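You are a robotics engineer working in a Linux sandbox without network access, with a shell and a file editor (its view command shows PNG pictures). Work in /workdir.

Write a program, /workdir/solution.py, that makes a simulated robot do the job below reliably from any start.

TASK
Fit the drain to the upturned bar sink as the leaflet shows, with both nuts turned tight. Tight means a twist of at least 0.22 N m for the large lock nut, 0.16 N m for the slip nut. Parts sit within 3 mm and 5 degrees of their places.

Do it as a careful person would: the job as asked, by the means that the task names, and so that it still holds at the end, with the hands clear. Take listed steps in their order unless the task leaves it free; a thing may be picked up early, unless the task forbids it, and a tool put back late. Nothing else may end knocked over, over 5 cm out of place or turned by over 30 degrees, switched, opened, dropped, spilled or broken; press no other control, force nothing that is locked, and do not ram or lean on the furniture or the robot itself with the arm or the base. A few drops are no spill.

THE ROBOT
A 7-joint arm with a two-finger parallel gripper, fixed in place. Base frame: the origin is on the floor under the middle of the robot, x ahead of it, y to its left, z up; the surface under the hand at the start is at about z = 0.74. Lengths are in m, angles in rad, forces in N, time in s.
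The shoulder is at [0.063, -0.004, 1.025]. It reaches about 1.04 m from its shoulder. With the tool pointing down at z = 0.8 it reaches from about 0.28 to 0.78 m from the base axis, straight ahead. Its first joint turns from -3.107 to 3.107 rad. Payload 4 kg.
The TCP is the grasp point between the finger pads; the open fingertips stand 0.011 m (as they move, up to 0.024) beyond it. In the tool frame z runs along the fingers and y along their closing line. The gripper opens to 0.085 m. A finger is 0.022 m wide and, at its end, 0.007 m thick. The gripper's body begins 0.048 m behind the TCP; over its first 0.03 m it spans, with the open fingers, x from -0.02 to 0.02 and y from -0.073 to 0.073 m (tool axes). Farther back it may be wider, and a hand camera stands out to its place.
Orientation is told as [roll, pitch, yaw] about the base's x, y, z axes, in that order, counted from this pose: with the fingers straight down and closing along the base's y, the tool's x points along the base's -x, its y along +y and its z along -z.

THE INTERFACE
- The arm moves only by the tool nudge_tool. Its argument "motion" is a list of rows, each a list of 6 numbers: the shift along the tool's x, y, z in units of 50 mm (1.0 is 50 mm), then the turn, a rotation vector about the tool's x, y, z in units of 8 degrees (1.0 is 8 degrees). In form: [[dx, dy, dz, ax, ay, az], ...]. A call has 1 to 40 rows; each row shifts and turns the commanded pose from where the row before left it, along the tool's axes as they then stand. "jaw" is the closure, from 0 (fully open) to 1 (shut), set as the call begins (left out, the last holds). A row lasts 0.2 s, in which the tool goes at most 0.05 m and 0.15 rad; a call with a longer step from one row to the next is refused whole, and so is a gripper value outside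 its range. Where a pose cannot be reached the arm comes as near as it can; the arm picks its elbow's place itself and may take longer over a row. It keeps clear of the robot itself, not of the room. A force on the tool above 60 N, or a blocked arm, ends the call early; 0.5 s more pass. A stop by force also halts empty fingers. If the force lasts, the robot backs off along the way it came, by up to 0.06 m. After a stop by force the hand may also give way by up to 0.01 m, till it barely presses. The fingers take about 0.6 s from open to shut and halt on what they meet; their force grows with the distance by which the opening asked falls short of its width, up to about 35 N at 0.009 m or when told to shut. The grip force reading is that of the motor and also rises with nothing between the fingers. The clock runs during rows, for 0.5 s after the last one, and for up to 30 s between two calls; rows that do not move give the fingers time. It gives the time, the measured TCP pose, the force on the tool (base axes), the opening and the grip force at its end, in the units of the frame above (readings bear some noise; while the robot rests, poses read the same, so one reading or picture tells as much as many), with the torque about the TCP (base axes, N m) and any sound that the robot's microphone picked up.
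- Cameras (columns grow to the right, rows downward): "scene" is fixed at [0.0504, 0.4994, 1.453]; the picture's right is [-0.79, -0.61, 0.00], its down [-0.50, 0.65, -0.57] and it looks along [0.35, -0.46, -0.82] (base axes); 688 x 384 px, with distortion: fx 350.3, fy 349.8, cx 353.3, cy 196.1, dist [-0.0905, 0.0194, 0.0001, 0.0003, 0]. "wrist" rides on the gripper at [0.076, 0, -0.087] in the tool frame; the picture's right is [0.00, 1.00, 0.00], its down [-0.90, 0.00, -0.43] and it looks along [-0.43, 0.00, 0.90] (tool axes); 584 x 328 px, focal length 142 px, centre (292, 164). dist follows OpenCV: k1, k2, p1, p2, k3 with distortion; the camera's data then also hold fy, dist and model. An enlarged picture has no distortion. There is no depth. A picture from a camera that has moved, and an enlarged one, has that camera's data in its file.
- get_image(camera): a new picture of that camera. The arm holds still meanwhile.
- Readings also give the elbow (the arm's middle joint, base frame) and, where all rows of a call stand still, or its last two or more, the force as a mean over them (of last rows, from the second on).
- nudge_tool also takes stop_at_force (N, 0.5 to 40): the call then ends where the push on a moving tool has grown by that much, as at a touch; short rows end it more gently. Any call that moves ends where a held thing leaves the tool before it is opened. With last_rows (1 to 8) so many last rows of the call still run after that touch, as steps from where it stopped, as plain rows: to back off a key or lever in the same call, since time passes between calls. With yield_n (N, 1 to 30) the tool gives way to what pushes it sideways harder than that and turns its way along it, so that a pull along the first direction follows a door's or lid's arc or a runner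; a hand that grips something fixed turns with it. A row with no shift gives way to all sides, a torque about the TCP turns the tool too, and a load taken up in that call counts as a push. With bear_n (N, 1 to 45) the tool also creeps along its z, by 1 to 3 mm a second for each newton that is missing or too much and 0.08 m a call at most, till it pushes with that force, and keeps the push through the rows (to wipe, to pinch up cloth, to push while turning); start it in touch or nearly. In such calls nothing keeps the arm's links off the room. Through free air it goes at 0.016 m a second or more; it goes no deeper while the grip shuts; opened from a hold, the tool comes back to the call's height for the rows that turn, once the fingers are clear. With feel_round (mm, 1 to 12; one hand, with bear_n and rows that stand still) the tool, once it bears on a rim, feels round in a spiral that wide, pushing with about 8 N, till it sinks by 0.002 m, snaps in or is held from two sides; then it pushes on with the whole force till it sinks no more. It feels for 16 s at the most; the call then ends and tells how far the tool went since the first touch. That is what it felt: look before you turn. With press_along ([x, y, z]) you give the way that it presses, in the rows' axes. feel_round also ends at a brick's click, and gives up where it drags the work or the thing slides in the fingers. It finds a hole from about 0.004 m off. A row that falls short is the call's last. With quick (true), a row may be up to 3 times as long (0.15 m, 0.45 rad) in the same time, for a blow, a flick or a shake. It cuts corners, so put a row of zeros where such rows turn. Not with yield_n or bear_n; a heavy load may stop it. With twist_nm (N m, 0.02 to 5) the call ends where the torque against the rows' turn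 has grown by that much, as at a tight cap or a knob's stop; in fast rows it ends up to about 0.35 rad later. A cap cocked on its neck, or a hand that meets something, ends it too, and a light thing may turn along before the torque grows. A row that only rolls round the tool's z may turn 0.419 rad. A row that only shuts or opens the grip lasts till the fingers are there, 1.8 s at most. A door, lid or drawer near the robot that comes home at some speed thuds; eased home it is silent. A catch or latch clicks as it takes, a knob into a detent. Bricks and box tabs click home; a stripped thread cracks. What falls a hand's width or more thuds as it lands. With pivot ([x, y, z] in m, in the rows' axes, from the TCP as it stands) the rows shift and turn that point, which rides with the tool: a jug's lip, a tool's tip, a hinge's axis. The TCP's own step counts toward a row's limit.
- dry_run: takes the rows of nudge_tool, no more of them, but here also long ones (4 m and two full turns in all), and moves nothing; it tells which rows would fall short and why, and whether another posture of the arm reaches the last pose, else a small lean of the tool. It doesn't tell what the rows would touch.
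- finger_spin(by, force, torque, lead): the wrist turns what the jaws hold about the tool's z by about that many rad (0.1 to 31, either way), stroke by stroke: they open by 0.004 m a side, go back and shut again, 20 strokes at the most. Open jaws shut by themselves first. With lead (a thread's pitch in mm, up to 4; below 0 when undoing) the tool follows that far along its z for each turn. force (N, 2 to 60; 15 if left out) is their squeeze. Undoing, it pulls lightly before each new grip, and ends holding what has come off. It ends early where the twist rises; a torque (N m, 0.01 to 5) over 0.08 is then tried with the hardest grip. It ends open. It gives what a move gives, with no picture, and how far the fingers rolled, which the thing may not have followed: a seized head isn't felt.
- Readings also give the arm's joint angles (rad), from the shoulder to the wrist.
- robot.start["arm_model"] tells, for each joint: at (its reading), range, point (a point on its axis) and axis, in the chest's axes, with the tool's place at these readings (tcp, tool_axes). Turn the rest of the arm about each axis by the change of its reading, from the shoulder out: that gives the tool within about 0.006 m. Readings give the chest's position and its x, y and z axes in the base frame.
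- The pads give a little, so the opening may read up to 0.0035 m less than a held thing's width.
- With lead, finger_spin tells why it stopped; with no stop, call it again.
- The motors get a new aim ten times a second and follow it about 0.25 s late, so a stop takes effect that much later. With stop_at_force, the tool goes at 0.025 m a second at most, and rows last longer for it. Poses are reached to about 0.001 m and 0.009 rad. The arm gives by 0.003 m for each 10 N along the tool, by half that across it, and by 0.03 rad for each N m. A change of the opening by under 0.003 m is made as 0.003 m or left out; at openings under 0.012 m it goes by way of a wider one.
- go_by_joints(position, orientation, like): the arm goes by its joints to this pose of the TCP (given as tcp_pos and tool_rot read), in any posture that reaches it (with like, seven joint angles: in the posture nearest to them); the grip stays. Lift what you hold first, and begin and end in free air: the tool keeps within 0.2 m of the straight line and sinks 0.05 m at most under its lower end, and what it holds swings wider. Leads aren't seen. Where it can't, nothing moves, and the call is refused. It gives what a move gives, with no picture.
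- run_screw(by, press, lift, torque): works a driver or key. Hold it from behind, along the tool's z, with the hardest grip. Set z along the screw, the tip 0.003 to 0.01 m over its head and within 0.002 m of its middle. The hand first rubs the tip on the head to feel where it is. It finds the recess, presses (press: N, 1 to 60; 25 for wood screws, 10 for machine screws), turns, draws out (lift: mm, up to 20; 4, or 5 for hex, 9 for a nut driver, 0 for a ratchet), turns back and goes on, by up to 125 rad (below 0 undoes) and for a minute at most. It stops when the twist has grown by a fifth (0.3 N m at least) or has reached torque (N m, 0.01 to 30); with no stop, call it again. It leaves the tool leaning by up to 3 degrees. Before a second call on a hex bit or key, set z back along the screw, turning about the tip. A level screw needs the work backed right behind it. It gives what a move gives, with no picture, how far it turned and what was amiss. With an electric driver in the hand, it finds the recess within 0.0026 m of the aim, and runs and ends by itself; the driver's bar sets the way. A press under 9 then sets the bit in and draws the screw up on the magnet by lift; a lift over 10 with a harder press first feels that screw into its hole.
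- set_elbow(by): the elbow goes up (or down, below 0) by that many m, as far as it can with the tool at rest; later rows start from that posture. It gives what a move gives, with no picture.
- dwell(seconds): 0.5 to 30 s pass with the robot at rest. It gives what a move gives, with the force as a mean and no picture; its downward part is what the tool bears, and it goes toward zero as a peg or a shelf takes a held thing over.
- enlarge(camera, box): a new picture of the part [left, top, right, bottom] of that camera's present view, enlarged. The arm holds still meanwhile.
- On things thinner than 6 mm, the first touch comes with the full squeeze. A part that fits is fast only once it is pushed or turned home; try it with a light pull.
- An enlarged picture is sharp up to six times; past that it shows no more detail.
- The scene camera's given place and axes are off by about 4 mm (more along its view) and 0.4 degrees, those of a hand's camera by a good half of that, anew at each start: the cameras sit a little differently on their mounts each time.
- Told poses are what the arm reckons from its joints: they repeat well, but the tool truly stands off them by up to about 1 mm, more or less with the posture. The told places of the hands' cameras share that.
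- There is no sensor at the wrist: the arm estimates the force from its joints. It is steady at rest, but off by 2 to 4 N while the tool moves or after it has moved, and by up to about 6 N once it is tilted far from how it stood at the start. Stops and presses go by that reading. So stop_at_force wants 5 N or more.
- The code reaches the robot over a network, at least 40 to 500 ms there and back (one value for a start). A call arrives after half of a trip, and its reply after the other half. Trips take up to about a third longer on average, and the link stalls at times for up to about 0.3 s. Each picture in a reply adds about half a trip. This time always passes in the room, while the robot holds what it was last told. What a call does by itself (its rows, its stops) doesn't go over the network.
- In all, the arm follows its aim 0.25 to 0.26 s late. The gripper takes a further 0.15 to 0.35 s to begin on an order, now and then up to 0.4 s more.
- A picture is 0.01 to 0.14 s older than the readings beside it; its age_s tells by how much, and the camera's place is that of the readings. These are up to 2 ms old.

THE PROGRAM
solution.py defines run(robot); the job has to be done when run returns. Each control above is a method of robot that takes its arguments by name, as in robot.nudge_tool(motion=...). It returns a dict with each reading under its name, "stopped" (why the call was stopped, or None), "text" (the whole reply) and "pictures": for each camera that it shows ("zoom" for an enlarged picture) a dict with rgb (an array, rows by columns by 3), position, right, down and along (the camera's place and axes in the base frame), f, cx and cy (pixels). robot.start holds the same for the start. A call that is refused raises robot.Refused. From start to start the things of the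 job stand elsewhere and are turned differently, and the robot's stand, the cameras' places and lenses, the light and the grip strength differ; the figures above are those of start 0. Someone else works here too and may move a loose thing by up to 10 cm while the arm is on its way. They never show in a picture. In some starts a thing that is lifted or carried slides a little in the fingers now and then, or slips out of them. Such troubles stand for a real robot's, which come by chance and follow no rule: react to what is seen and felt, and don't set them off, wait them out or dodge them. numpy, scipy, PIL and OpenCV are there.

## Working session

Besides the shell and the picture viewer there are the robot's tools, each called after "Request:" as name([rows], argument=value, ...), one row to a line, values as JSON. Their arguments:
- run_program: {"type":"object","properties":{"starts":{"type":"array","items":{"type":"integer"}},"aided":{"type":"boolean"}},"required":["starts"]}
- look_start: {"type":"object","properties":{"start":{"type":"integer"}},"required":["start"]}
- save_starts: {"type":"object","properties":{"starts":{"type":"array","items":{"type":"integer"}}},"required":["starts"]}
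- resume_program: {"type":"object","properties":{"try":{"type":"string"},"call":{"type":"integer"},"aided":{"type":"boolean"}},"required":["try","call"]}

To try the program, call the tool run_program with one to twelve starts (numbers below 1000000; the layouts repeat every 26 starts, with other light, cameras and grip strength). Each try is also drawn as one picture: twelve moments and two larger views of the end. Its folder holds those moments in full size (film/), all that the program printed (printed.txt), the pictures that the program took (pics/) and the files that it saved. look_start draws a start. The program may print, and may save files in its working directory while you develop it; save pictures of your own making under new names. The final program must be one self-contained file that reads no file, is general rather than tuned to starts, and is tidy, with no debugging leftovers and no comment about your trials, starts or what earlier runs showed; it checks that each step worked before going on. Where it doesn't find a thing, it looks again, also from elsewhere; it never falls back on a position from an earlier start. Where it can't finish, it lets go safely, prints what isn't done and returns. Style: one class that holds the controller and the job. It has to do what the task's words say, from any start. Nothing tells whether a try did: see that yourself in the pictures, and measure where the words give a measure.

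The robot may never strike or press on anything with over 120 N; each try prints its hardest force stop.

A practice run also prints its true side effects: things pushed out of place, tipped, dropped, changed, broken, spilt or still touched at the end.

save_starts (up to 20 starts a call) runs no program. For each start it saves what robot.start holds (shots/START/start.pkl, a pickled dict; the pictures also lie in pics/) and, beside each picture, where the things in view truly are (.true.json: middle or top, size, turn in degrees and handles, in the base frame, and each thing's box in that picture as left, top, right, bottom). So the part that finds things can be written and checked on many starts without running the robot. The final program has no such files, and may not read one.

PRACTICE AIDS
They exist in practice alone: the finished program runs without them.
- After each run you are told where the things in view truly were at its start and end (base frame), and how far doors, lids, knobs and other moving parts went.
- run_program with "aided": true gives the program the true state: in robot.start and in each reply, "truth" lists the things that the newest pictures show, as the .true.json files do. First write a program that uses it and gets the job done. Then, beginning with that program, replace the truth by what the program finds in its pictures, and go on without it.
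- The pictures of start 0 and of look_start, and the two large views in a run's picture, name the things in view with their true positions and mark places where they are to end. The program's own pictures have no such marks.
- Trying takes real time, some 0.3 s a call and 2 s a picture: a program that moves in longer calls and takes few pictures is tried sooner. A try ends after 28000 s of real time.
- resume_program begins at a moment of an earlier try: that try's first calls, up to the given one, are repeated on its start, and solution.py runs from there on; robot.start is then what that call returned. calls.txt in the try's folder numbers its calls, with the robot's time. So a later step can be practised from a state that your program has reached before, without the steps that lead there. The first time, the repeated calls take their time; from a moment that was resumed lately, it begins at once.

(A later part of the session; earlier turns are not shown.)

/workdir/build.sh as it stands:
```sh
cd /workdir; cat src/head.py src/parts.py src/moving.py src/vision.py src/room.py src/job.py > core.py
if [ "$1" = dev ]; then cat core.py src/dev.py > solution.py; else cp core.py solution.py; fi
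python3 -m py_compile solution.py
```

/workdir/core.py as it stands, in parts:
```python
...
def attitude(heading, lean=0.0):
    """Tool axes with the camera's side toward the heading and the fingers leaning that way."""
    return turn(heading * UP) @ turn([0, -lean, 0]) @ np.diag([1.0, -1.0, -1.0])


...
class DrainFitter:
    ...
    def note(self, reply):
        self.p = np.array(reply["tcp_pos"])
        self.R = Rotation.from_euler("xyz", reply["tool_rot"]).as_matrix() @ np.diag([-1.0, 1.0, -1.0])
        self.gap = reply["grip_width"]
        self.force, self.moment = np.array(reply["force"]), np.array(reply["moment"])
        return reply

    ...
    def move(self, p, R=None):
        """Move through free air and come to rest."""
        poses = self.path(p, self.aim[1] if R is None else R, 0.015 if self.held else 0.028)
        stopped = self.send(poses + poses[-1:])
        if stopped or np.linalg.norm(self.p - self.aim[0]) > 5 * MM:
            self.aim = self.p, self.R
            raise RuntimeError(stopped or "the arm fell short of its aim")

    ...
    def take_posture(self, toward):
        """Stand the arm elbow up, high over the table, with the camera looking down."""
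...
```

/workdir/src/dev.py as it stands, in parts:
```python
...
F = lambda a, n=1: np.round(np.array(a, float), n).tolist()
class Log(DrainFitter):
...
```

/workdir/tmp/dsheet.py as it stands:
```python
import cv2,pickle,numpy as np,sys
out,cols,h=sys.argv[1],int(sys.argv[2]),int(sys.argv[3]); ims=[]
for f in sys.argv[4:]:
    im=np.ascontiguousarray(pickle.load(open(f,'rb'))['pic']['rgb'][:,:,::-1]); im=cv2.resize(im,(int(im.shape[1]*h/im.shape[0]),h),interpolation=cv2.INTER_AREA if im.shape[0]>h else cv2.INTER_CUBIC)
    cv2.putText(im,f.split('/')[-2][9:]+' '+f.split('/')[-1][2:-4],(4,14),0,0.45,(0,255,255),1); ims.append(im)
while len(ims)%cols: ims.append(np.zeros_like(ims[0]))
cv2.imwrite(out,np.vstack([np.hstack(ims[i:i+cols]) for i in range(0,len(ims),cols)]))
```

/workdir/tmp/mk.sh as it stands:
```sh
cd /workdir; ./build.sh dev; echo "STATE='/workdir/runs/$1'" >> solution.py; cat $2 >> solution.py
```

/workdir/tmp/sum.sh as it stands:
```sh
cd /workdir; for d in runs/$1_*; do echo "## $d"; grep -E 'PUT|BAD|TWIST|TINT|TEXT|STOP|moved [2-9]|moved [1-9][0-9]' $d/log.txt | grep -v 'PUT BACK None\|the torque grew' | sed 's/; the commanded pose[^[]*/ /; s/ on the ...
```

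```bash
cd /workdir && sh tmp/sum.sh 035; for d in runs/035_*; do echo "#### $d"; grep -E 'SET|FAILED' $d/log.txt; done; ls runs/035_start85 | grep -v '^v_\|^s_'
```

```text
## runs/035_start83
 71   160 PUT BACK the rubber gasket is not seen in the fingers
187   407 PUT BACK the fiber ring is not seen in the fingers
213   462   loc fiber ring BAD 0.42 [674.8, -108.7, 776.8] d [4.9, 5.6, -5.4] slant 11.9
213   462 PUT BACK the fiber ring is not seen in the fingers
221   483   TEXT out of reach, approached as far as the arm can: row 4 (row 4: joint 6 at its end (1 is at the shoulder); short by 0.018 m and 0.0 rad
221   483 PUT BACK the arm fell short of its aim
222   484   TEXT out of reach, approached as far as the arm can: row 1 (row 1: joint 6 at its end (1 is at the shoulder); short by 0.009 m and 0.0 rad
222   484 PUT BACK the arm fell short of its aim
223   485   TEXT out of reach, approached as far as the arm can: row 1 (row 1: joint 6 at its end (1 is at the shoulder); short by 0.005 m and 0.0 rad
223   485 PUT BACK the arm fell short of its aim
242   519 PUT BACK the fiber ring is not seen in the fingers
268   573   loc fiber ring BAD 0.38 [673.3, -109.2, 775.6] d [4.5, 4.4, -6.6] slant 17.8
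268   573 PUT BACK the fiber ring is not seen in the fingers
276   594   TEXT out of reach, approached as far as the arm can: row 3 (row 3: joint 6 at its end (1 is at the shoulder); short by 0.011 m and 0.0 rad
276   594 PUT BACK the arm fell short of its aim
277   594   TEXT out of reach, approached as far as the arm can: row 1 (row 1: joint 6 at its end (1 is at the shoulder); short by 0.019 m and 0.0 rad
277   594 PUT BACK the arm fell short of its aim
278   595   TEXT out of reach, approached as far as the arm can: row 1 (row 1: joint 6 at its end (1 is at the shoulder); short by 0.01 m and 0.0 rad)
278   595 PUT BACK the arm fell short of its aim
279   596   TEXT out of reach, approached as far as the arm can: row 1 (row 1: joint 6 at its end (1 is at the shoulder); short by 0.007 m and 0.0 rad
279   596 PUT BACK the arm fell short of its aim
298   629 PUT BACK the fiber ring is not seen in the fingers
324   682   loc fiber ring BAD 0.40 [673.4, -114.7, 773.7] d [5.1, -0.8, -7.9] slant 33.3
324   682 PUT BACK the fiber ring is not seen in the fingers
350   737 PUT BACK the fiber ring is not seen in the fingers
358   759   TEXT out of reach, approached as far as the arm can: row 4 (row 4: joint 6 at its end (1 is at the shoulder); short by 0.015 m and 0.017 r
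358   759 PUT BACK the arm fell short of its aim
359   760   TEXT out of reach, approached as far as the arm can: row 1 (row 1: joint 6 at its end (1 is at the shoulder); short by 0.008 m and 0.0 rad
359   760 PUT BACK the arm fell short of its aim
378   794   loc fiber ring BAD 0.40 [673.8, -115.1, 774.0] d [5.4, -1.3, -7.4] slant 33.9
378   794 PUT BACK the fiber ring is not seen in the fingers
404   850 PUT BACK the fiber ring is not seen in the fingers
412   871   TEXT out of reach, approached as far as the arm can: row 3 (row 3: joint 6 at its end (1 is at the shoulder); short by 0.011 m and 0.0 rad
412   871 PUT BACK the arm fell short of its aim
413   872   TEXT out of reach, approached as far as the arm can: row 1 (row 1: joint 6 at its end (1 is at the shoulder); short by 0.008 m and 0.017 r
413   872 PUT BACK the arm fell short of its aim
434   914   TEXT heard: thud
434   914   STOP stopped in row 17: the held thing left the tool [0.7122, -0.0624, 1.0244] [0.1, 2.3, 3.5] [-0.37, 0.2, -0.02] 0.0061
434   914 PUT BACK stopped in row 17: the held thing left the tool [0.757, -0.095, 0.763], 'fiber': [0.669, -0.113, 0.762], 'colla': [0.577, 0.358, 0.
## runs/035_start85
161   342   loc fiber ring BAD 0.42 [584.8, 15.9, 777.6] d [4.9, 2.6, -4.5] slant 20.5
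161   342 PUT BACK the fiber ring is not seen in the fingers
187   394 PUT BACK the fiber ring is not seen in the fingers
214   448 PUT BACK the fiber ring is not seen in the fingers
240   502   loc fiber ring BAD 0.45 [583.5, 8.9, 777.5] d [3.6, -5.4, -4.3] slant 22.2
240   502 PUT BACK the fiber ring is not seen in the fingers
266   554 PUT BACK the fiber ring is not seen in the fingers
297   620   STOP stopped in row 13: the force [0.603, -0.1406, 0.8899] [-1.5, 1.9, -1.2] [-0.1, -0.03, -0.07] 0.0564
313   646 PUT BACK the hand cannot get at the fiber ring
324   669 PUT BACK the hand cannot get at the fiber ring
335   692 PUT BACK the hand cannot get at the fiber ring
346   714 PUT BACK the hand cannot get at the fiber ring
357   738 PUT BACK the hand cannot get at the fiber ring
368   760 PUT BACK the hand cannot get at the fiber ring
379   784 PUT BACK the hand cannot get at the fiber ring
390   808 PUT BACK the hand cannot get at the fiber ring
401   832 PUT BACK the hand cannot get at the fiber ring
412   856 PUT BACK the hand cannot get at the fiber ring
423   880 PUT BACK the hand cannot get at the fiber ring
434   903 PUT BACK the hand cannot get at the fiber ring
447   934 PUT BACK the arm fell short of its aim
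## runs/035_start90
 70   166 PUT BACK the rubber gasket is not seen in the fingers
187   435 PUT BACK the fiber ring is not seen in the fingers
213   493 PUT BACK the fiber ring is not seen in the fingers
239   551 PUT BACK the fiber ring is not seen in the fingers
265   608   loc fiber ring BAD 0.44 [580.6, -32.0, 769.3] d [2.3, 0.5, -12.4] slant 15.8
265   608 PUT BACK the fiber ring is not seen in the fingers
291   665   loc fiber ring BAD 0.41 [580.8, -37.8, 777.2] d [3.8, -5.5, -5.6] slant 21.3
291   665 PUT BACK the fiber ring is not seen in the fingers
318   725   held [3.6, -2.6, 12.6] [6.1, 0.1] gap 56.3 moved 8.0
322   736   loc fiber ring BAD 0.24 [598.4, -194.7, 882.9] d [-6.1, -4.2, 0.1] slant 5.9
322   736 PUT BACK the fiber ring is not seen in the fingers
353   806   STOP stopped in row 12: the force [0.6053, -0.19, 0.8886] [-2.8, 0.3, 1.3] [-0.02, -0.21, -0.05] 0.0576
369   839 PUT BACK the hand cannot get at the fiber ring
380   866 PUT BACK the hand cannot get at the fiber ring
391   894 PUT BACK the hand cannot get at the fiber ring
402   920 PUT BACK the hand cannot get at the fiber ring
413   948 PUT BACK the hand cannot get at the fiber ring
424   975 PUT BACK the hand cannot get at the fiber ring
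435  1002 PUT BACK the hand cannot get at the fiber ring
446  1030 PUT BACK the hand cannot get at the fiber ring
457  1057 PUT BACK the hand cannot get at the fiber ring
468  1084 PUT BACK the hand cannot get at the fiber ring
479  1112 PUT BACK the hand cannot get at the fiber ring
490  1139 PUT BACK the hand cannot get at the fiber ring
522  1274 PUT BACK the hand cannot get at the rubber gasket
555  1414 PUT BACK the hand cannot get at the rubber gasket
579  1509 PUT BACK the hand cannot get at the rubber gasket
612  1646 PUT BACK the hand cannot get at the rubber gasket
## runs/035_start94
 71   172   held [-6.3, -26.8, 19.5] [27.1, 3.2] gap 6.5 moved 7.3
194   450 PUT BACK the arm fell short of its aim
#### runs/035_start83
 52   118 SET rubber gasket tries 1 [0.759, -0.114, 0.763] 15
 71   160 FAILED rubber gasket the rubber gasket is not seen in the fingers
108   244 SET rubber gasket tries 2 [0.735, -0.143, 0.762] 11
138   307 SET rubber gasket tries 1 [0.645, 0.158, 0.856] 0
168   371 SET fiber ring tries 1 [0.67, -0.114, 0.762] 14
187   407 FAILED fiber ring the fiber ring is not seen in the fingers
213   462 FAILED fiber ring the fiber ring is not seen in the fingers
221   483 FAILED fiber ring the arm fell short of its aim
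222   484 FAILED fiber ring the arm fell short of its aim
223   485 FAILED fiber ring the arm fell short of its aim
242   519 FAILED fiber ring the fiber ring is not seen in the fingers
268   573 FAILED fiber ring the fiber ring is not seen in the fingers
276   594 FAILED fiber ring the arm fell short of its aim
277   594 FAILED fiber ring the arm fell short of its aim
278   595 FAILED fiber ring the arm fell short of its aim
279   596 FAILED fiber ring the arm fell short of its aim
298   629 FAILED fiber ring the fiber ring is not seen in the fingers
324   682 FAILED fiber ring the fiber ring is not seen in the fingers
350   737 FAILED fiber ring the fiber ring is not seen in the fingers
358   759 FAILED fiber ring the arm fell short of its aim
359   760 FAILED fiber ring the arm fell short of its aim
378   794 FAILED fiber ring the fiber ring is not seen in the fingers
404   850 FAILED fiber ring the fiber ring is not seen in the fingers
412   871 FAILED fiber ring the arm fell short of its aim
413   872 FAILED fiber ring the arm fell short of its aim
434   914 FAILED rubber gasket stopped in row 17: the held thing left the tool; the commanded pose is now the measured one
480  1039 SET rubber gasket tries 2 [0.734, -0.116, 0.764] 180
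#### runs/035_start85
 51   115 SET rubber gasket tries 1 [0.491, 0.016, 0.763] 14
 81   179 SET rubber gasket tries 1 [0.516, 0.047, 0.762] 11
111   241 SET rubber gasket tries 1 [0.604, -0.257, 0.856] 0
142   306 SET fiber ring tries 1 [0.58, 0.015, 0.762] 14
161   342 FAILED fiber ring the fiber ring is not seen in the fingers
187   394 FAILED fiber ring the fiber ring is not seen in the fingers
214   448 FAILED fiber ring the fiber ring is not seen in the fingers
240   502 FAILED fiber ring the fiber ring is not seen in the fingers
266   554 FAILED fiber ring the fiber ring is not seen in the fingers
303   627 SET fiber ring tries 2 [0.606, -0.141, 0.855] 0
313   646 FAILED fiber ring the hand cannot get at the fiber ring
324   669 FAILED fiber ring the hand cannot get at the fiber ring
335   692 FAILED fiber ring the hand cannot get at the fiber ring
346   714 FAILED fiber ring the hand cannot get at the fiber ring
357   738 FAILED fiber ring the hand cannot get at the fiber ring
368   760 FAILED fiber ring the hand cannot get at the fiber ring
379   784 FAILED fiber ring the hand cannot get at the fiber ring
390   808 FAILED fiber ring the hand cannot get at the fiber ring
401   832 FAILED fiber ring the hand cannot get at the fiber ring
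412   856 FAILED fiber ring the hand cannot get at the fiber ring
423   880 FAILED fiber ring the hand cannot get at the fiber ring
434   903 FAILED fiber ring the hand cannot get at the fiber ring
447   934 FAILED rubber gasket the arm fell short of its aim
#### runs/035_start90
 51   124 SET rubber gasket tries 1 [0.49, -0.035, 0.763] 14
 70   166 FAILED rubber gasket the rubber gasket is not seen in the fingers
107   256 SET rubber gasket tries 2 [0.515, -0.002, 0.761] 11
137   325 SET rubber gasket tries 1 [0.604, -0.307, 0.856] 0
167   394 SET fiber ring tries 1 [0.579, -0.031, 0.762] 13
187   435 FAILED fiber ring the fiber ring is not seen in the fingers
213   493 FAILED fiber ring the fiber ring is not seen in the fingers
239   551 FAILED fiber ring the fiber ring is not seen in the fingers
265   608 FAILED fiber ring the fiber ring is not seen in the fingers
291   665 FAILED fiber ring the fiber ring is not seen in the fingers
322   736 FAILED fiber ring the fiber ring is not seen in the fingers
359   815 SET fiber ring tries 3 [0.606, -0.19, 0.855] 0
369   839 FAILED fiber ring the hand cannot get at the fiber ring
380   866 FAILED fiber ring the hand cannot get at the fiber ring
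391   894 FAILED fiber ring the hand cannot get at the fiber ring
402   920 FAILED fiber ring the hand cannot get at the fiber ring
413   948 FAILED fiber ring the hand cannot get at the fiber ring
424   975 FAILED fiber ring the hand cannot get at the fiber ring
435  1002 FAILED fiber ring the hand cannot get at the fiber ring
446  1030 FAILED fiber ring the hand cannot get at the fiber ring
457  1057 FAILED fiber ring the hand cannot get at the fiber ring
468  1084 FAILED fiber ring the hand cannot get at the fiber ring
479  1112 FAILED fiber ring the hand cannot get at the fiber ring
490  1139 FAILED fiber ring the hand cannot get at the fiber ring
522  1274 FAILED rubber gasket the hand cannot get at the rubber gasket
555  1414 FAILED rubber gasket the hand cannot get at the rubber gasket
579  1509 FAILED rubber gasket the hand cannot get at the rubber gasket
612  1646 FAILED rubber gasket the hand cannot get at the rubber gasket
#### runs/035_start94
 52   129 SET rubber gasket tries 1 [0.386, -0.689, 0.763] 14
 82   198 SET rubber gasket tries 1 [0.347, -0.694, 0.761] 11
112   266 SET rubber gasket tries 1 [0.497, -0.415, 0.856] 0
142   334 SET fiber ring tries 1 [0.322, -0.627, 0.762] 13
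172   398 SET fiber ring tries 1 [0.318, -0.594, 0.763] 0
194   450 FAILED fiber ring the arm fell short of its aim
calls.txt
film
film.png
fits.pkl
log.txt
pics
printed.txt
solution.py
```

```bash
cd /workdir && awk '$1>=142 && $1<=305' runs/035_start85/log.txt | cut -c1-170 | grep -v 'survey\|PUT' | head -110; ls runs/035_start85/v_1[4-9]* runs/035_start85/v_2[0-2]*
```

```text
142   306 SET fiber ring tries 1 [0.58, 0.015, 0.762] 14
146   316   jaws 85 -> 85.2 Mz 0.03
148   319 grip fiber ring [578.6, 12.6, 778.2] open 73 swing 0.8 lean 10
149   324   jaws 73 -> 73.2 Mz 0.08
152   330   loc fiber ring OK  0.82 [579.8, 13.8, 762.1] d [-0.6, -0.8, -0.9] slant 13.6
152   330 grip fiber ring [575.3, 13.8, 780.8] open 73 swing 0.6 lean 0
157   339   steer err [0.17, -0.46, 0.61] F [1.2, 1.1, 1.2]
158   339   loc fiber ring OK  0.82 [579.7, 13.8, 761.8] d [-0.2, 0.0, -0.4] slant 13.7
159   341   jaws 56 -> 56.1 Mz -0.05
161   342   loc fiber ring BAD 0.42 [584.8, 15.9, 777.6] d [4.9, 2.6, -4.5] slant 20.5
161   342 FAILED fiber ring the fiber ring is not seen in the fingers
165   356   feel False off [0.37, 0.14, 0.91] F [0.5, 0.1, 1.4]
166   358   jaws 73 -> 73.2 Mz 0.01
172   368   jaws 85 -> 85.2 Mz 0.00
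174   370 grip fiber ring [579.2, 15.6, 778.4] open 73 swing -0.9 lean 5
175   376   jaws 73 -> 73.2 Mz 0.01
178   382   loc fiber ring OK  0.81 [579.7, 13.3, 762.3] d [-0.5, -1.3, -0.7] slant 13.9
178   382 grip fiber ring [575.1, 13.3, 780.9] open 73 swing -0.7 lean 0
183   391   steer err [-0.16, 0.91, 0.26] F [-0.1, -0.1, 1.1]
184   391   loc fiber ring OK  0.80 [579.2, 13.6, 761.5] d [-0.5, 0.3, -0.8] slant 13.4
185   393   jaws 56 -> 56.1 Mz 0.02
187   394   loc fiber ring OK  0.54 [579.6, 12.1, 765.0] d [-0.0, -1.2, -16.7] slant 13.5
187   394 FAILED fiber ring the fiber ring is not seen in the fingers
191   408   feel False off [-0.26, 0.31, 0.36] F [-0.5, -0.8, -0.1]
192   409   jaws 73 -> 73.2 Mz 0.03
199   421   jaws 85 -> 85.2 Mz 0.06
201   423 grip fiber ring [579.0, 13.7, 778.4] open 73 swing 0.8 lean 5
202   429   jaws 73 -> 73.2 Mz -0.02
205   435   loc fiber ring OK  0.80 [579.5, 14.1, 761.9] d [-0.5, -0.5, -1.1] slant 13.5
205   435 grip fiber ring [575.0, 14.2, 780.6] open 73 swing 0.2 lean 0
210   444   steer err [-0.01, -0.07, -0.47] F [0.6, 0.9, 2.8]
211   444   loc fiber ring OK  0.80 [579.7, 13.7, 761.8] d [0.2, -0.5, -0.1] slant 13.3
212   447   jaws 56 -> 56.1 Mz 0.00
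214   448   loc fiber ring OK  0.50 [581.2, 13.6, 766.8] d [2.1, -0.8, -15.8] slant 16.3
214   448 FAILED fiber ring the fiber ring is not seen in the fingers
218   462   feel False off [0.49, -0.27, 1.13] F [-0.8, -0.6, 2.6]
219   463   jaws 73 -> 73.2 Mz -0.14
225   473   jaws 85 -> 85.2 Mz -0.09
227   476 grip fiber ring [579.2, 13.7, 778.4] open 73 swing 0.8 lean 5
228   481   jaws 73 -> 73.2 Mz 0.00
231   488   loc fiber ring OK  0.78 [579.8, 14.1, 761.9] d [-0.3, -0.6, -1.1] slant 13.4
231   488 grip fiber ring [575.3, 14.1, 780.6] open 73 swing -0.3 lean 0
236   498   steer err [-0.15, 0.48, 0.19] F [-1.1, 0.8, 0.8]
237   498   loc fiber ring OK  0.80 [579.6, 13.6, 761.9] d [-0.2, -0.5, -0.0] slant 13.6
238   500   jaws 56 -> 56.4 Mz -0.07
240   502   loc fiber ring BAD 0.45 [583.5, 8.9, 777.5] d [3.6, -5.4, -4.3] slant 22.2
240   502 FAILED fiber ring the fiber ring is not seen in the fingers
244   515   feel False off [-0.25, 0.58, 0.79] F [1.6, 0.6, 1.7]
245   517   jaws 73 -> 73.2 Mz 0.04
251   527   jaws 85 -> 85.2 Mz -0.02
253   529 grip fiber ring [579.1, 13.6, 778.4] open 73 swing 0.8 lean 5
254   534   jaws 73 -> 73.2 Mz 0.02
257   540   loc fiber ring OK  0.79 [579.4, 14.2, 761.7] d [-0.6, -0.4, -1.3] slant 13.4
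257   540 grip fiber ring [574.9, 14.2, 780.3] open 73 swing 0.5 lean 0
262   550   steer err [0.07, -0.12, 0.25] F [0.0, 0.1, 0.4]
263   550   loc fiber ring OK  0.81 [579.3, 13.9, 761.8] d [-0.0, -0.3, 0.1] slant 13.7
264   552   jaws 56 -> 56.4 Mz -0.02
266   554   loc fiber ring OK  0.79 [579.6, 13.7, 761.7] d [0.7, -0.1, -19.5] slant 13.6
266   554 FAILED fiber ring the fiber ring is not seen in the fingers
270   567   feel False off [-0.03, -0.12, 1.05] F [0.4, 0.0, 2.1]
271   568   jaws 73 -> 73.2 Mz 0.02
277   578   jaws 85 -> 85.2 Mz 0.04
279   581 grip fiber ring [579.3, 15.5, 778.4] open 73 swing -0.9 lean 5
280   586   jaws 73 -> 73.2 Mz -0.05
283   593   loc fiber ring OK  0.80 [579.7, 13.4, 762.2] d [-0.4, -1.1, -0.8] slant 13.9
283   593 grip fiber ring [575.1, 13.4, 780.8] open 73 swing -0.3 lean 0
288   602   steer err [-0.09, -0.05, -0.05] F [-0.1, -0.1, 1.2]
289   602   loc fiber ring OK  0.81 [579.6, 13.2, 761.8] d [-0.1, -0.2, -0.4] slant 13.7
290   604   jaws 56 -> 56.7 Mz 0.01
292   606   loc fiber ring OK  0.80 [579.5, 13.4, 782.4] d [-0.1, 0.2, -0.1] slant 7.6
292   606   held [-0.1, -0.1, 19.6] [6.1, -1.3] gap 56.7 moved 0.2
296   616   loc fiber ring OK  0.80 [604.8, -140.8, 883.1] d [-0.1, -0.1, 0.3] slant 0.1
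296   616   held [-0.1, -0.0, 19.3] [6.2, -1.4] gap 56.7 moved 0.3
297   620   STOP stopped in row 13: the force on the tool changed by as much as was asked; the commanded pose now lies on the row's line, as far along as the tool got [0.
297   620   feel True off [0.22, 0.55, 7.45] F [-1.5, 1.9, -1.2]
298   621   jaws 73 -> 73.2 Mz -0.03
301   625   jaws 85 -> 85.2 Mz -0.02
303   627 SET fiber ring tries 2 [0.606, -0.141, 0.855] 0
runs/035_start85/v_142.pkl
runs/035_start85/v_148.pkl
runs/035_start85/v_152.pkl
runs/035_start85/v_158.pkl
runs/035_start85/v_161.pkl
runs/035_start85/v_174.pkl
runs/035_start85/v_178.pkl
runs/035_start85/v_184.pkl
runs/035_start85/v_187.pkl
runs/035_start85/v_201.pkl
runs/035_start85/v_205.pkl
runs/035_start85/v_211.pkl
runs/035_start85/v_214.pkl
runs/035_start85/v_227.pkl
```

```bash
cd /workdir && awk '$1>=434' runs/035_start85/log.txt | cut -c1-200; tail -12 runs/035_start85/calls.txt | cut -c1-220; cat runs/035_start85/printed.txt | tail -20; awk '$1>=186' runs/035_start94/log.txt | cut -c1-200; tail -6 runs/035_start94/calls.txt | cut -c1-220
```

```text
434   903   loc fiber ring OK  0.85 [605.7, -142.2, 854.7] d [1.2, -0.6, -8.3] slant 0.3
434   903 FAILED fiber ring the hand cannot get at the fiber ring
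434   903 PUT BACK the hand cannot get at the fiber ring {'rubbe': [0.604, -0.258, 0.856], 'fiber': [0.606, -0.141, 0.855], 'colla': [0.505, -0.368, 0.761], 'flang': [0.66, -0.42, 0.791], 'large': [0.
439   916   jaws 85 -> 85.2 Mz 0.02
441   918 survey {'fiber': [605.0, -145.0, 863.0], 'slip ': [589.0, -390.0, 762.0], 'rubbe': [603.0, -259.0, 864.0], 'tailp': [660.0, -421.0, 792.0], 'colla': [505.0, -368.0, 761.0]}
441   918 grip rubber gasket [611.8, -234.8, 882.2] open 22 swing 0.1 lean 0
442   925   jaws 22 -> 22.5 Mz -0.15
445   929   loc rubber gasket OK  0.69 [604.1, -259.3, 856.2] d [0.8, -0.8, -7.8] slant 0.6
445   929 grip rubber gasket [612.7, -235.6, 879.2] open 22 swing 0.1 lean 0
447   934 FAILED rubber gasket the arm fell short of its aim
447   934 PUT BACK the arm fell short of its aim {'rubbe': [0.604, -0.258, 0.856], 'fiber': [0.606, -0.141, 0.855], 'colla': [0.505, -0.368, 0.761], 'flang': [0.66, -0.42, 0.791], 'large': [0.695, 0.0
448   936   jaws 38 -> 39.3 Mz -0.05
438 913.9 s nudge_tool
439 915.5 s nudge_tool
440 918.1 s nudge_tool
441 918.3 s enlarge
442 924.8 s nudge_tool
443 927.0 s nudge_tool
444 928.6 s nudge_tool
445 928.8 s enlarge
446 932.6 s nudge_tool
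447 933.7 s nudge_tool
448 935.8 s nudge_tool
449 937.5 s nudge_tool
Traceback (most recent call last):
  File "solution.py", line 1002, in run
    o.say('FAILED', part.name, e); o.put_back()
                                   ~~~~~~~~~~^^
  File "solution.py", line 971, in put_back
    import sys; self.say('PUT BACK', sys.exc_info()[1], {k[:5]: v.get('centre') for k, v in self.truth.items()}); super().put_back()
                                                                                                                  ~~~~~~~~~~~~~~~~^^
  File "solution.py", line 747, in put_back
    self.rise()
    ~~~~~~~~~^^
  File "solution.py", line 236, in rise
    self.move(np.append(self.aim[0][:2], height))
    ~~~~~~~~~^^^^^^^^^^^^^^^^^^^^^^^^^^^^^^^^^^^^
  File "solution.py", line 215, in move
    raise RuntimeError(stopped or "the arm fell short of its aim")
RuntimeError: the arm fell short of its aim
187   434   steer err [-0.17, -0.27, -0.3] F [-1.0, 0.7, -0.4]
188   434   loc fiber ring OK  0.81 [318.3, -593.9, 762.8] d [0.4, 0.2, -0.2] slant 0.3
189   436   jaws 56 -> 58.7 Mz -0.22
191   438   loc fiber ring OK  0.79 [318.1, -593.8, 782.8] d [-0.2, -0.3, -0.6] slant 0.3
191   438   held [-0.4, -0.1, 15.9] [0.3, -0.0] gap 58.7 moved 0.7
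194   450 FAILED fiber ring the arm fell short of its aim
194   450 PUT BACK the arm fell short of its aim {'rubbe': [0.497, -0.415, 0.856], 'fiber': [0.415, -0.498, 0.888], 'colla': [0.687, -0.282, 0.761], 'flang': [0.529, -0.274, 0.791], 'large': [0.235, -
190 437.5 s nudge_tool
191 437.8 s enlarge
192 442.7 s nudge_tool
193 447.0 s nudge_tool
194 449.8 s nudge_tool
195 453.0 s nudge_tool
```

```bash
cd /workdir && python3 tmp/dsheet.py tmp/a.png 3 330 runs/035_start85/v_{158,161,187,214,240,266,292,445}.pkl runs/035_start94/v_191.pkl; ls runs/035_start85/film runs/035_start94/film
```

```text
runs/035_start85/film:
00_0s.png
01_56s.png
02_83s.png
03_121s.png
04_175s.png
05_221s.png
06_311s.png
07_387s.png
08_540s.png
09_742s.png
10_828s.png
11_938s.png

runs/035_start94/film:
00_0s.png
01_39s.png
02_62s.png
03_88s.png
04_114s.png
05_134s.png
06_170s.png
07_204s.png
08_260s.png
09_325s.png
10_385s.png
11_453s.png
```

View /workdir/tmp/a.png

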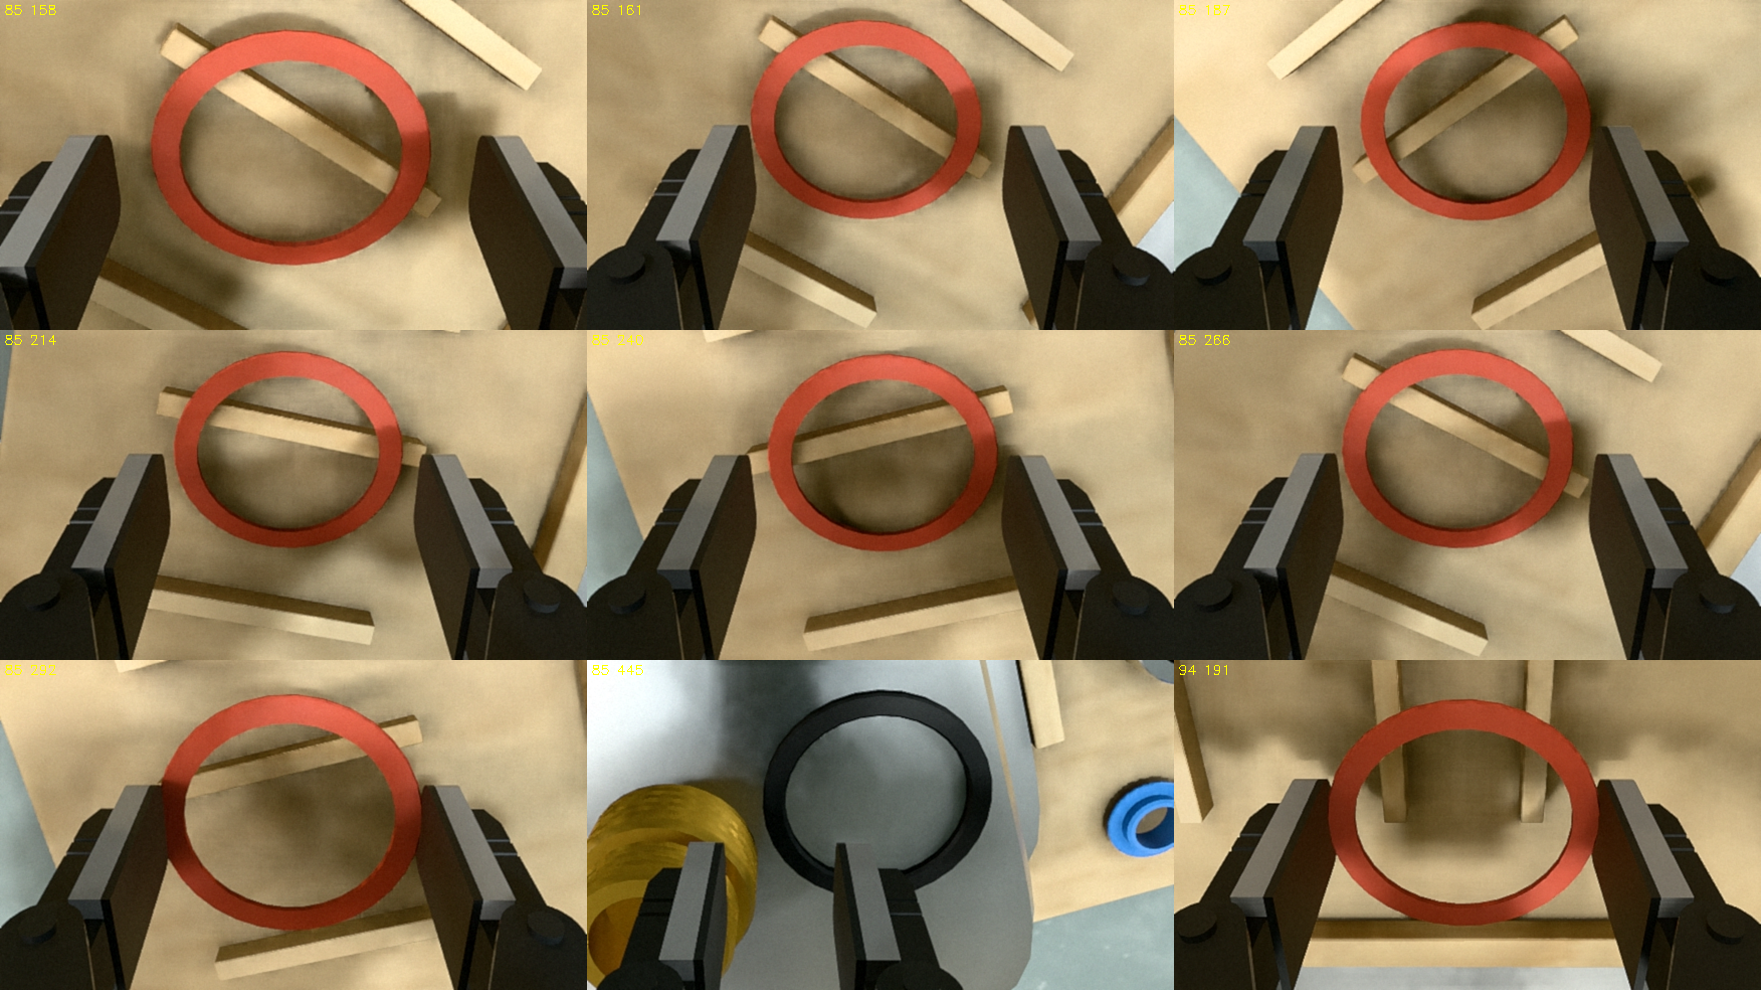

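View /workdir/runs/035_start94/film.png

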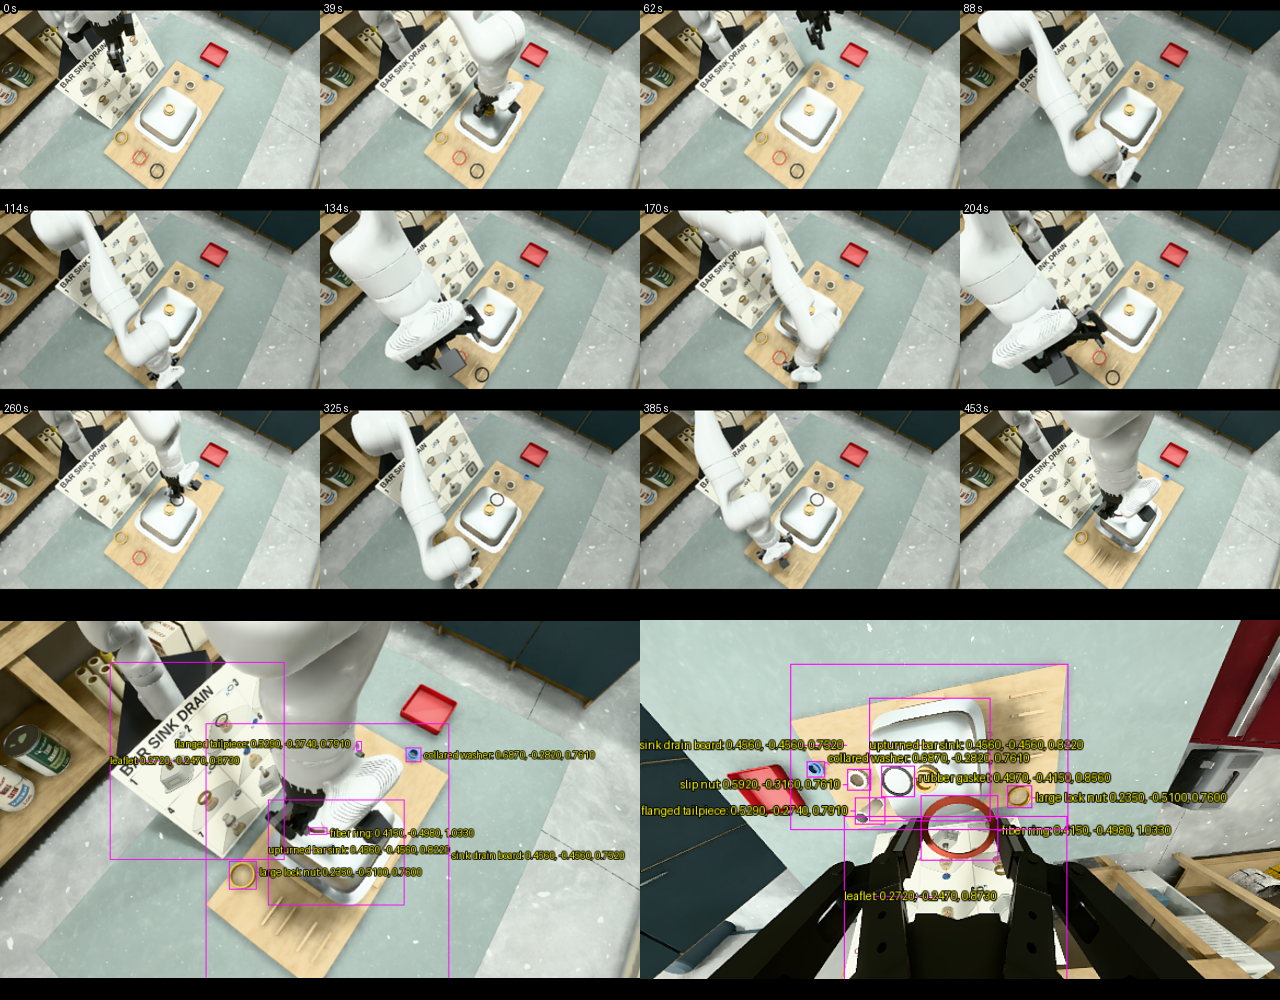

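```bash
cd /workdir && cat > tmp/short1.py <<'EOF'

def run(robot):
    o = Log(robot)
    o.take_posture(0.0)
    def rows(r):
        rep = o.robot.nudge_tool(motion=r); o.note(rep)
        print(F(o.p*1e3), rep['stopped'], '|', rep['text'][:700].replace('\n', ' / '), '\n', [k for k in rep])
    o.move(np.array([0.62, 0.0, 1.03]), attitude(0.0))
    print('start', F(o.p*1e3))
    rows([[0,0,-0.5,0,0,0]]*12+[[0]*6])
    rows([[0]*6]*3)
    rows([[0,0,0.5,0,0,0]]*4+[[0]*6])
    rows([[0,0,-0.5,0,0,0]]*8+[[0,0,0.5,0,0,0]]*8+[[0]*6])
EOF
sh tmp/mk.sh none tmp/short1.py && echo ok
```

```text
ok
```

Request:
run_program(starts=[83], aided=true)

```text
start 83: the program ran to its end; ended at 20 s after 8 calls; force stops 0; side effects: none; picture: runs/036_start83/film.png
truly, at the start (base frame, m): rubber gasket middle [0.735, -0.115, 0.764], turned 90.0 degrees; fiber ring middle [0.645, -0.115, 0.763], turned 90.0 degrees; collared washer middle [0.577, 0.358, 0.761], turned -99.0 degrees; flanged tailpiece middle [0.568, 0.272, 0.791], turned 44.0 degrees; large lock nut middle [0.555, -0.115, 0.76], turned 90.0 degrees; slip nut middle [0.672, 0.386, 0.761], turned -85.0 degrees; leaflet middle [0.379, 0.112, 0.873], turned 92.0 degrees; upturned bar sink middle [0.645, 0.1, 0.822], turned 90.0 degrees; sink drain board middle [0.645, 0.1, 0.752], turned 90.0 degrees
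truly, at the end (base frame, m): rubber gasket middle [0.735, -0.115, 0.764], turned 90.0 degrees; fiber ring middle [0.645, -0.115, 0.763], turned 90.0 degrees; collared washer middle [0.577, 0.358, 0.761], turned -99.0 degrees; flanged tailpiece middle [0.568, 0.272, 0.791], turned 44.0 degrees; large lock nut middle [0.555, -0.115, 0.76], turned 90.0 degrees; slip nut middle [0.672, 0.386, 0.761], turned -85.0 degrees; upturned bar sink middle [0.645, 0.1, 0.822], turned 90.0 degrees; leaflet middle [0.379, 0.112, 0.873], turned 92.0 degrees
', 'elbow', 'out of reach, approached as far as the arm can', "joints allow a turn about the tool's z of", 'chest position', 'chest axes', 'truth', 'pictures']
[618.3, -0.2, 1177.8] None | time: 16.4 / tcp_pos: [0.6183, -0.0002, 1.1778] / tool_rot: [-0.002, 0.007, 3.14] / force: [-0.2, -0.7, 1.9] / mean force: [-0.21, -0.53, 1.95] / moment: [-0.02, -0.04, 0.11] / grip_width: 0.0851 / finger_force: 0.0 / joint angles: [-0.009, 0.723, -0.028, 0.361, 0.019, 2.049, -0.003] / elbow: [0.3379, -0.0079, 1.3398] / joints allow a turn about the tool's z of: [3.142, -3.142] / chest position: [0.0001, 0.0, 1.0248] / chest axes: [[1.0, 0.0, 0.0], [0.0, 1.0, 0.0], [0.0, 0.0, 1.0]] 
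 ['stopped', 'text', 'time', 'tcp_pos', 'tool_rot', 'force', 'mean force', 'moment', 'grip_width', 'finger_force', 'joint angles', 'elbow', "joints allow a turn about the tool's z of", 'chest position', 'chest axes', 'truth', 'pictures']
[619.0, 0.0, 1078.6] None | time: 18.1 / tcp_pos: [0.619, 0.0, 1.0786] / tool_rot: [-0.002, 0.009, 3.142] / force: [-0.9, 1.3, 1.8] / moment: [-0.17, -0.14, 0.01] / grip_width: 0.0851 / finger_force: 0.1 / joint angles: [-0.021, 0.618, -0.04, 0.89, 0.023, 1.627, -0.012] / elbow: [0.3029, -0.01, 1.3681] / joints allow a turn about the tool's z of: [3.316, -3.316] / chest position: [0.0001, 0.0, 1.0248] / chest axes: [[1.0, 0.0, 0.0], [0.0, 1.0, 0.0], [0.0, 0.0, 1.0]] 
 ['stopped', 'text', 'time', 'tcp_pos', 'tool_rot', 'force', 'moment', 'grip_width', 'finger_force', 'joint angles', 'elbow', "joints allow a turn about the tool's z of", 'chest position', 'chest axes', 'truth', 'pictures']
[617.5, -1.0, 1189.1] None | time: 20.0 / tcp_pos: [0.6175, -0.001, 1.1891] / tool_rot: [-0.007, 0.033, 3.14] / force: [-0.1, 0.6, -0.5] / moment: [-0.15, -0.06, -0.06] / grip_width: 0.0851 / finger_force: 0.1 / joint angles: [0.026, 0.703, 0.164, 0.36, -0.131, 2.049, 0.037] / elbow: [0.333, 0.001, 1.3449] / out of reach, approached as far as the arm can: row 5 (row 5: joint 6 at its end (1 is at the shoulder); short by 0.015 m and 0.017 rad) / joints allow a turn about the tool's z of: [3.142, -3.142] / chest position: [0.0001, 0.0, 1.0248] / chest axes: [[1.0, 0.0, 0.0], [0.0, 1.0, 0.0], [0.0, 0.0, 1.0]] 
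 ['stopped', 'text', 'time', 'tcp_pos', 'tool_rot', 'force', 'moment', 'grip_width', 'finger_force', 'joint angles', 'elbow', 'out of reach, approached as far as the arm can', "joints allow a turn about the tool's z of", 'chest position', 'chest axes', 'truth', 'pictures']
```

```bash
cd /workdir && cut -c1-900 runs/036_start83/printed.txt | grep -v "^ \['stopped" | sed 's/tool_rot.*elbow: [^/]*//; s/chest position.*//'
```

```text
start [620.3, -0.2, 1029.4]
[618.2, -0.2, 1178.0] None | time: 15.1 / tcp_pos: [0.6182, -0.0002, 1.178] / / out of reach, approached as far as the arm can: row 7 (row 7: joint 6 at its end (1 is at the shoulder); short by 0.027 m and 0.0 rad) / joints allow a turn about the tool's z of: [3.142, -3.142] / 
[618.3, -0.2, 1177.8] None | time: 16.4 / tcp_pos: [0.6183, -0.0002, 1.1778] / / joints allow a turn about the tool's z of: [3.142, -3.142] / 
[619.0, 0.0, 1078.6] None | time: 18.1 / tcp_pos: [0.619, 0.0, 1.0786] / / joints allow a turn about the tool's z of: [3.316, -3.316] / 
[617.5, -1.0, 1189.1] None | time: 20.0 / tcp_pos: [0.6175, -0.001, 1.1891] / / out of reach, approached as far as the arm can: row 5 (row 5: joint 6 at its end (1 is at the shoulder); short by 0.015 m and 0.017 rad) / joints allow a turn about the tool's z of: [3.142, -3.142] / 
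```

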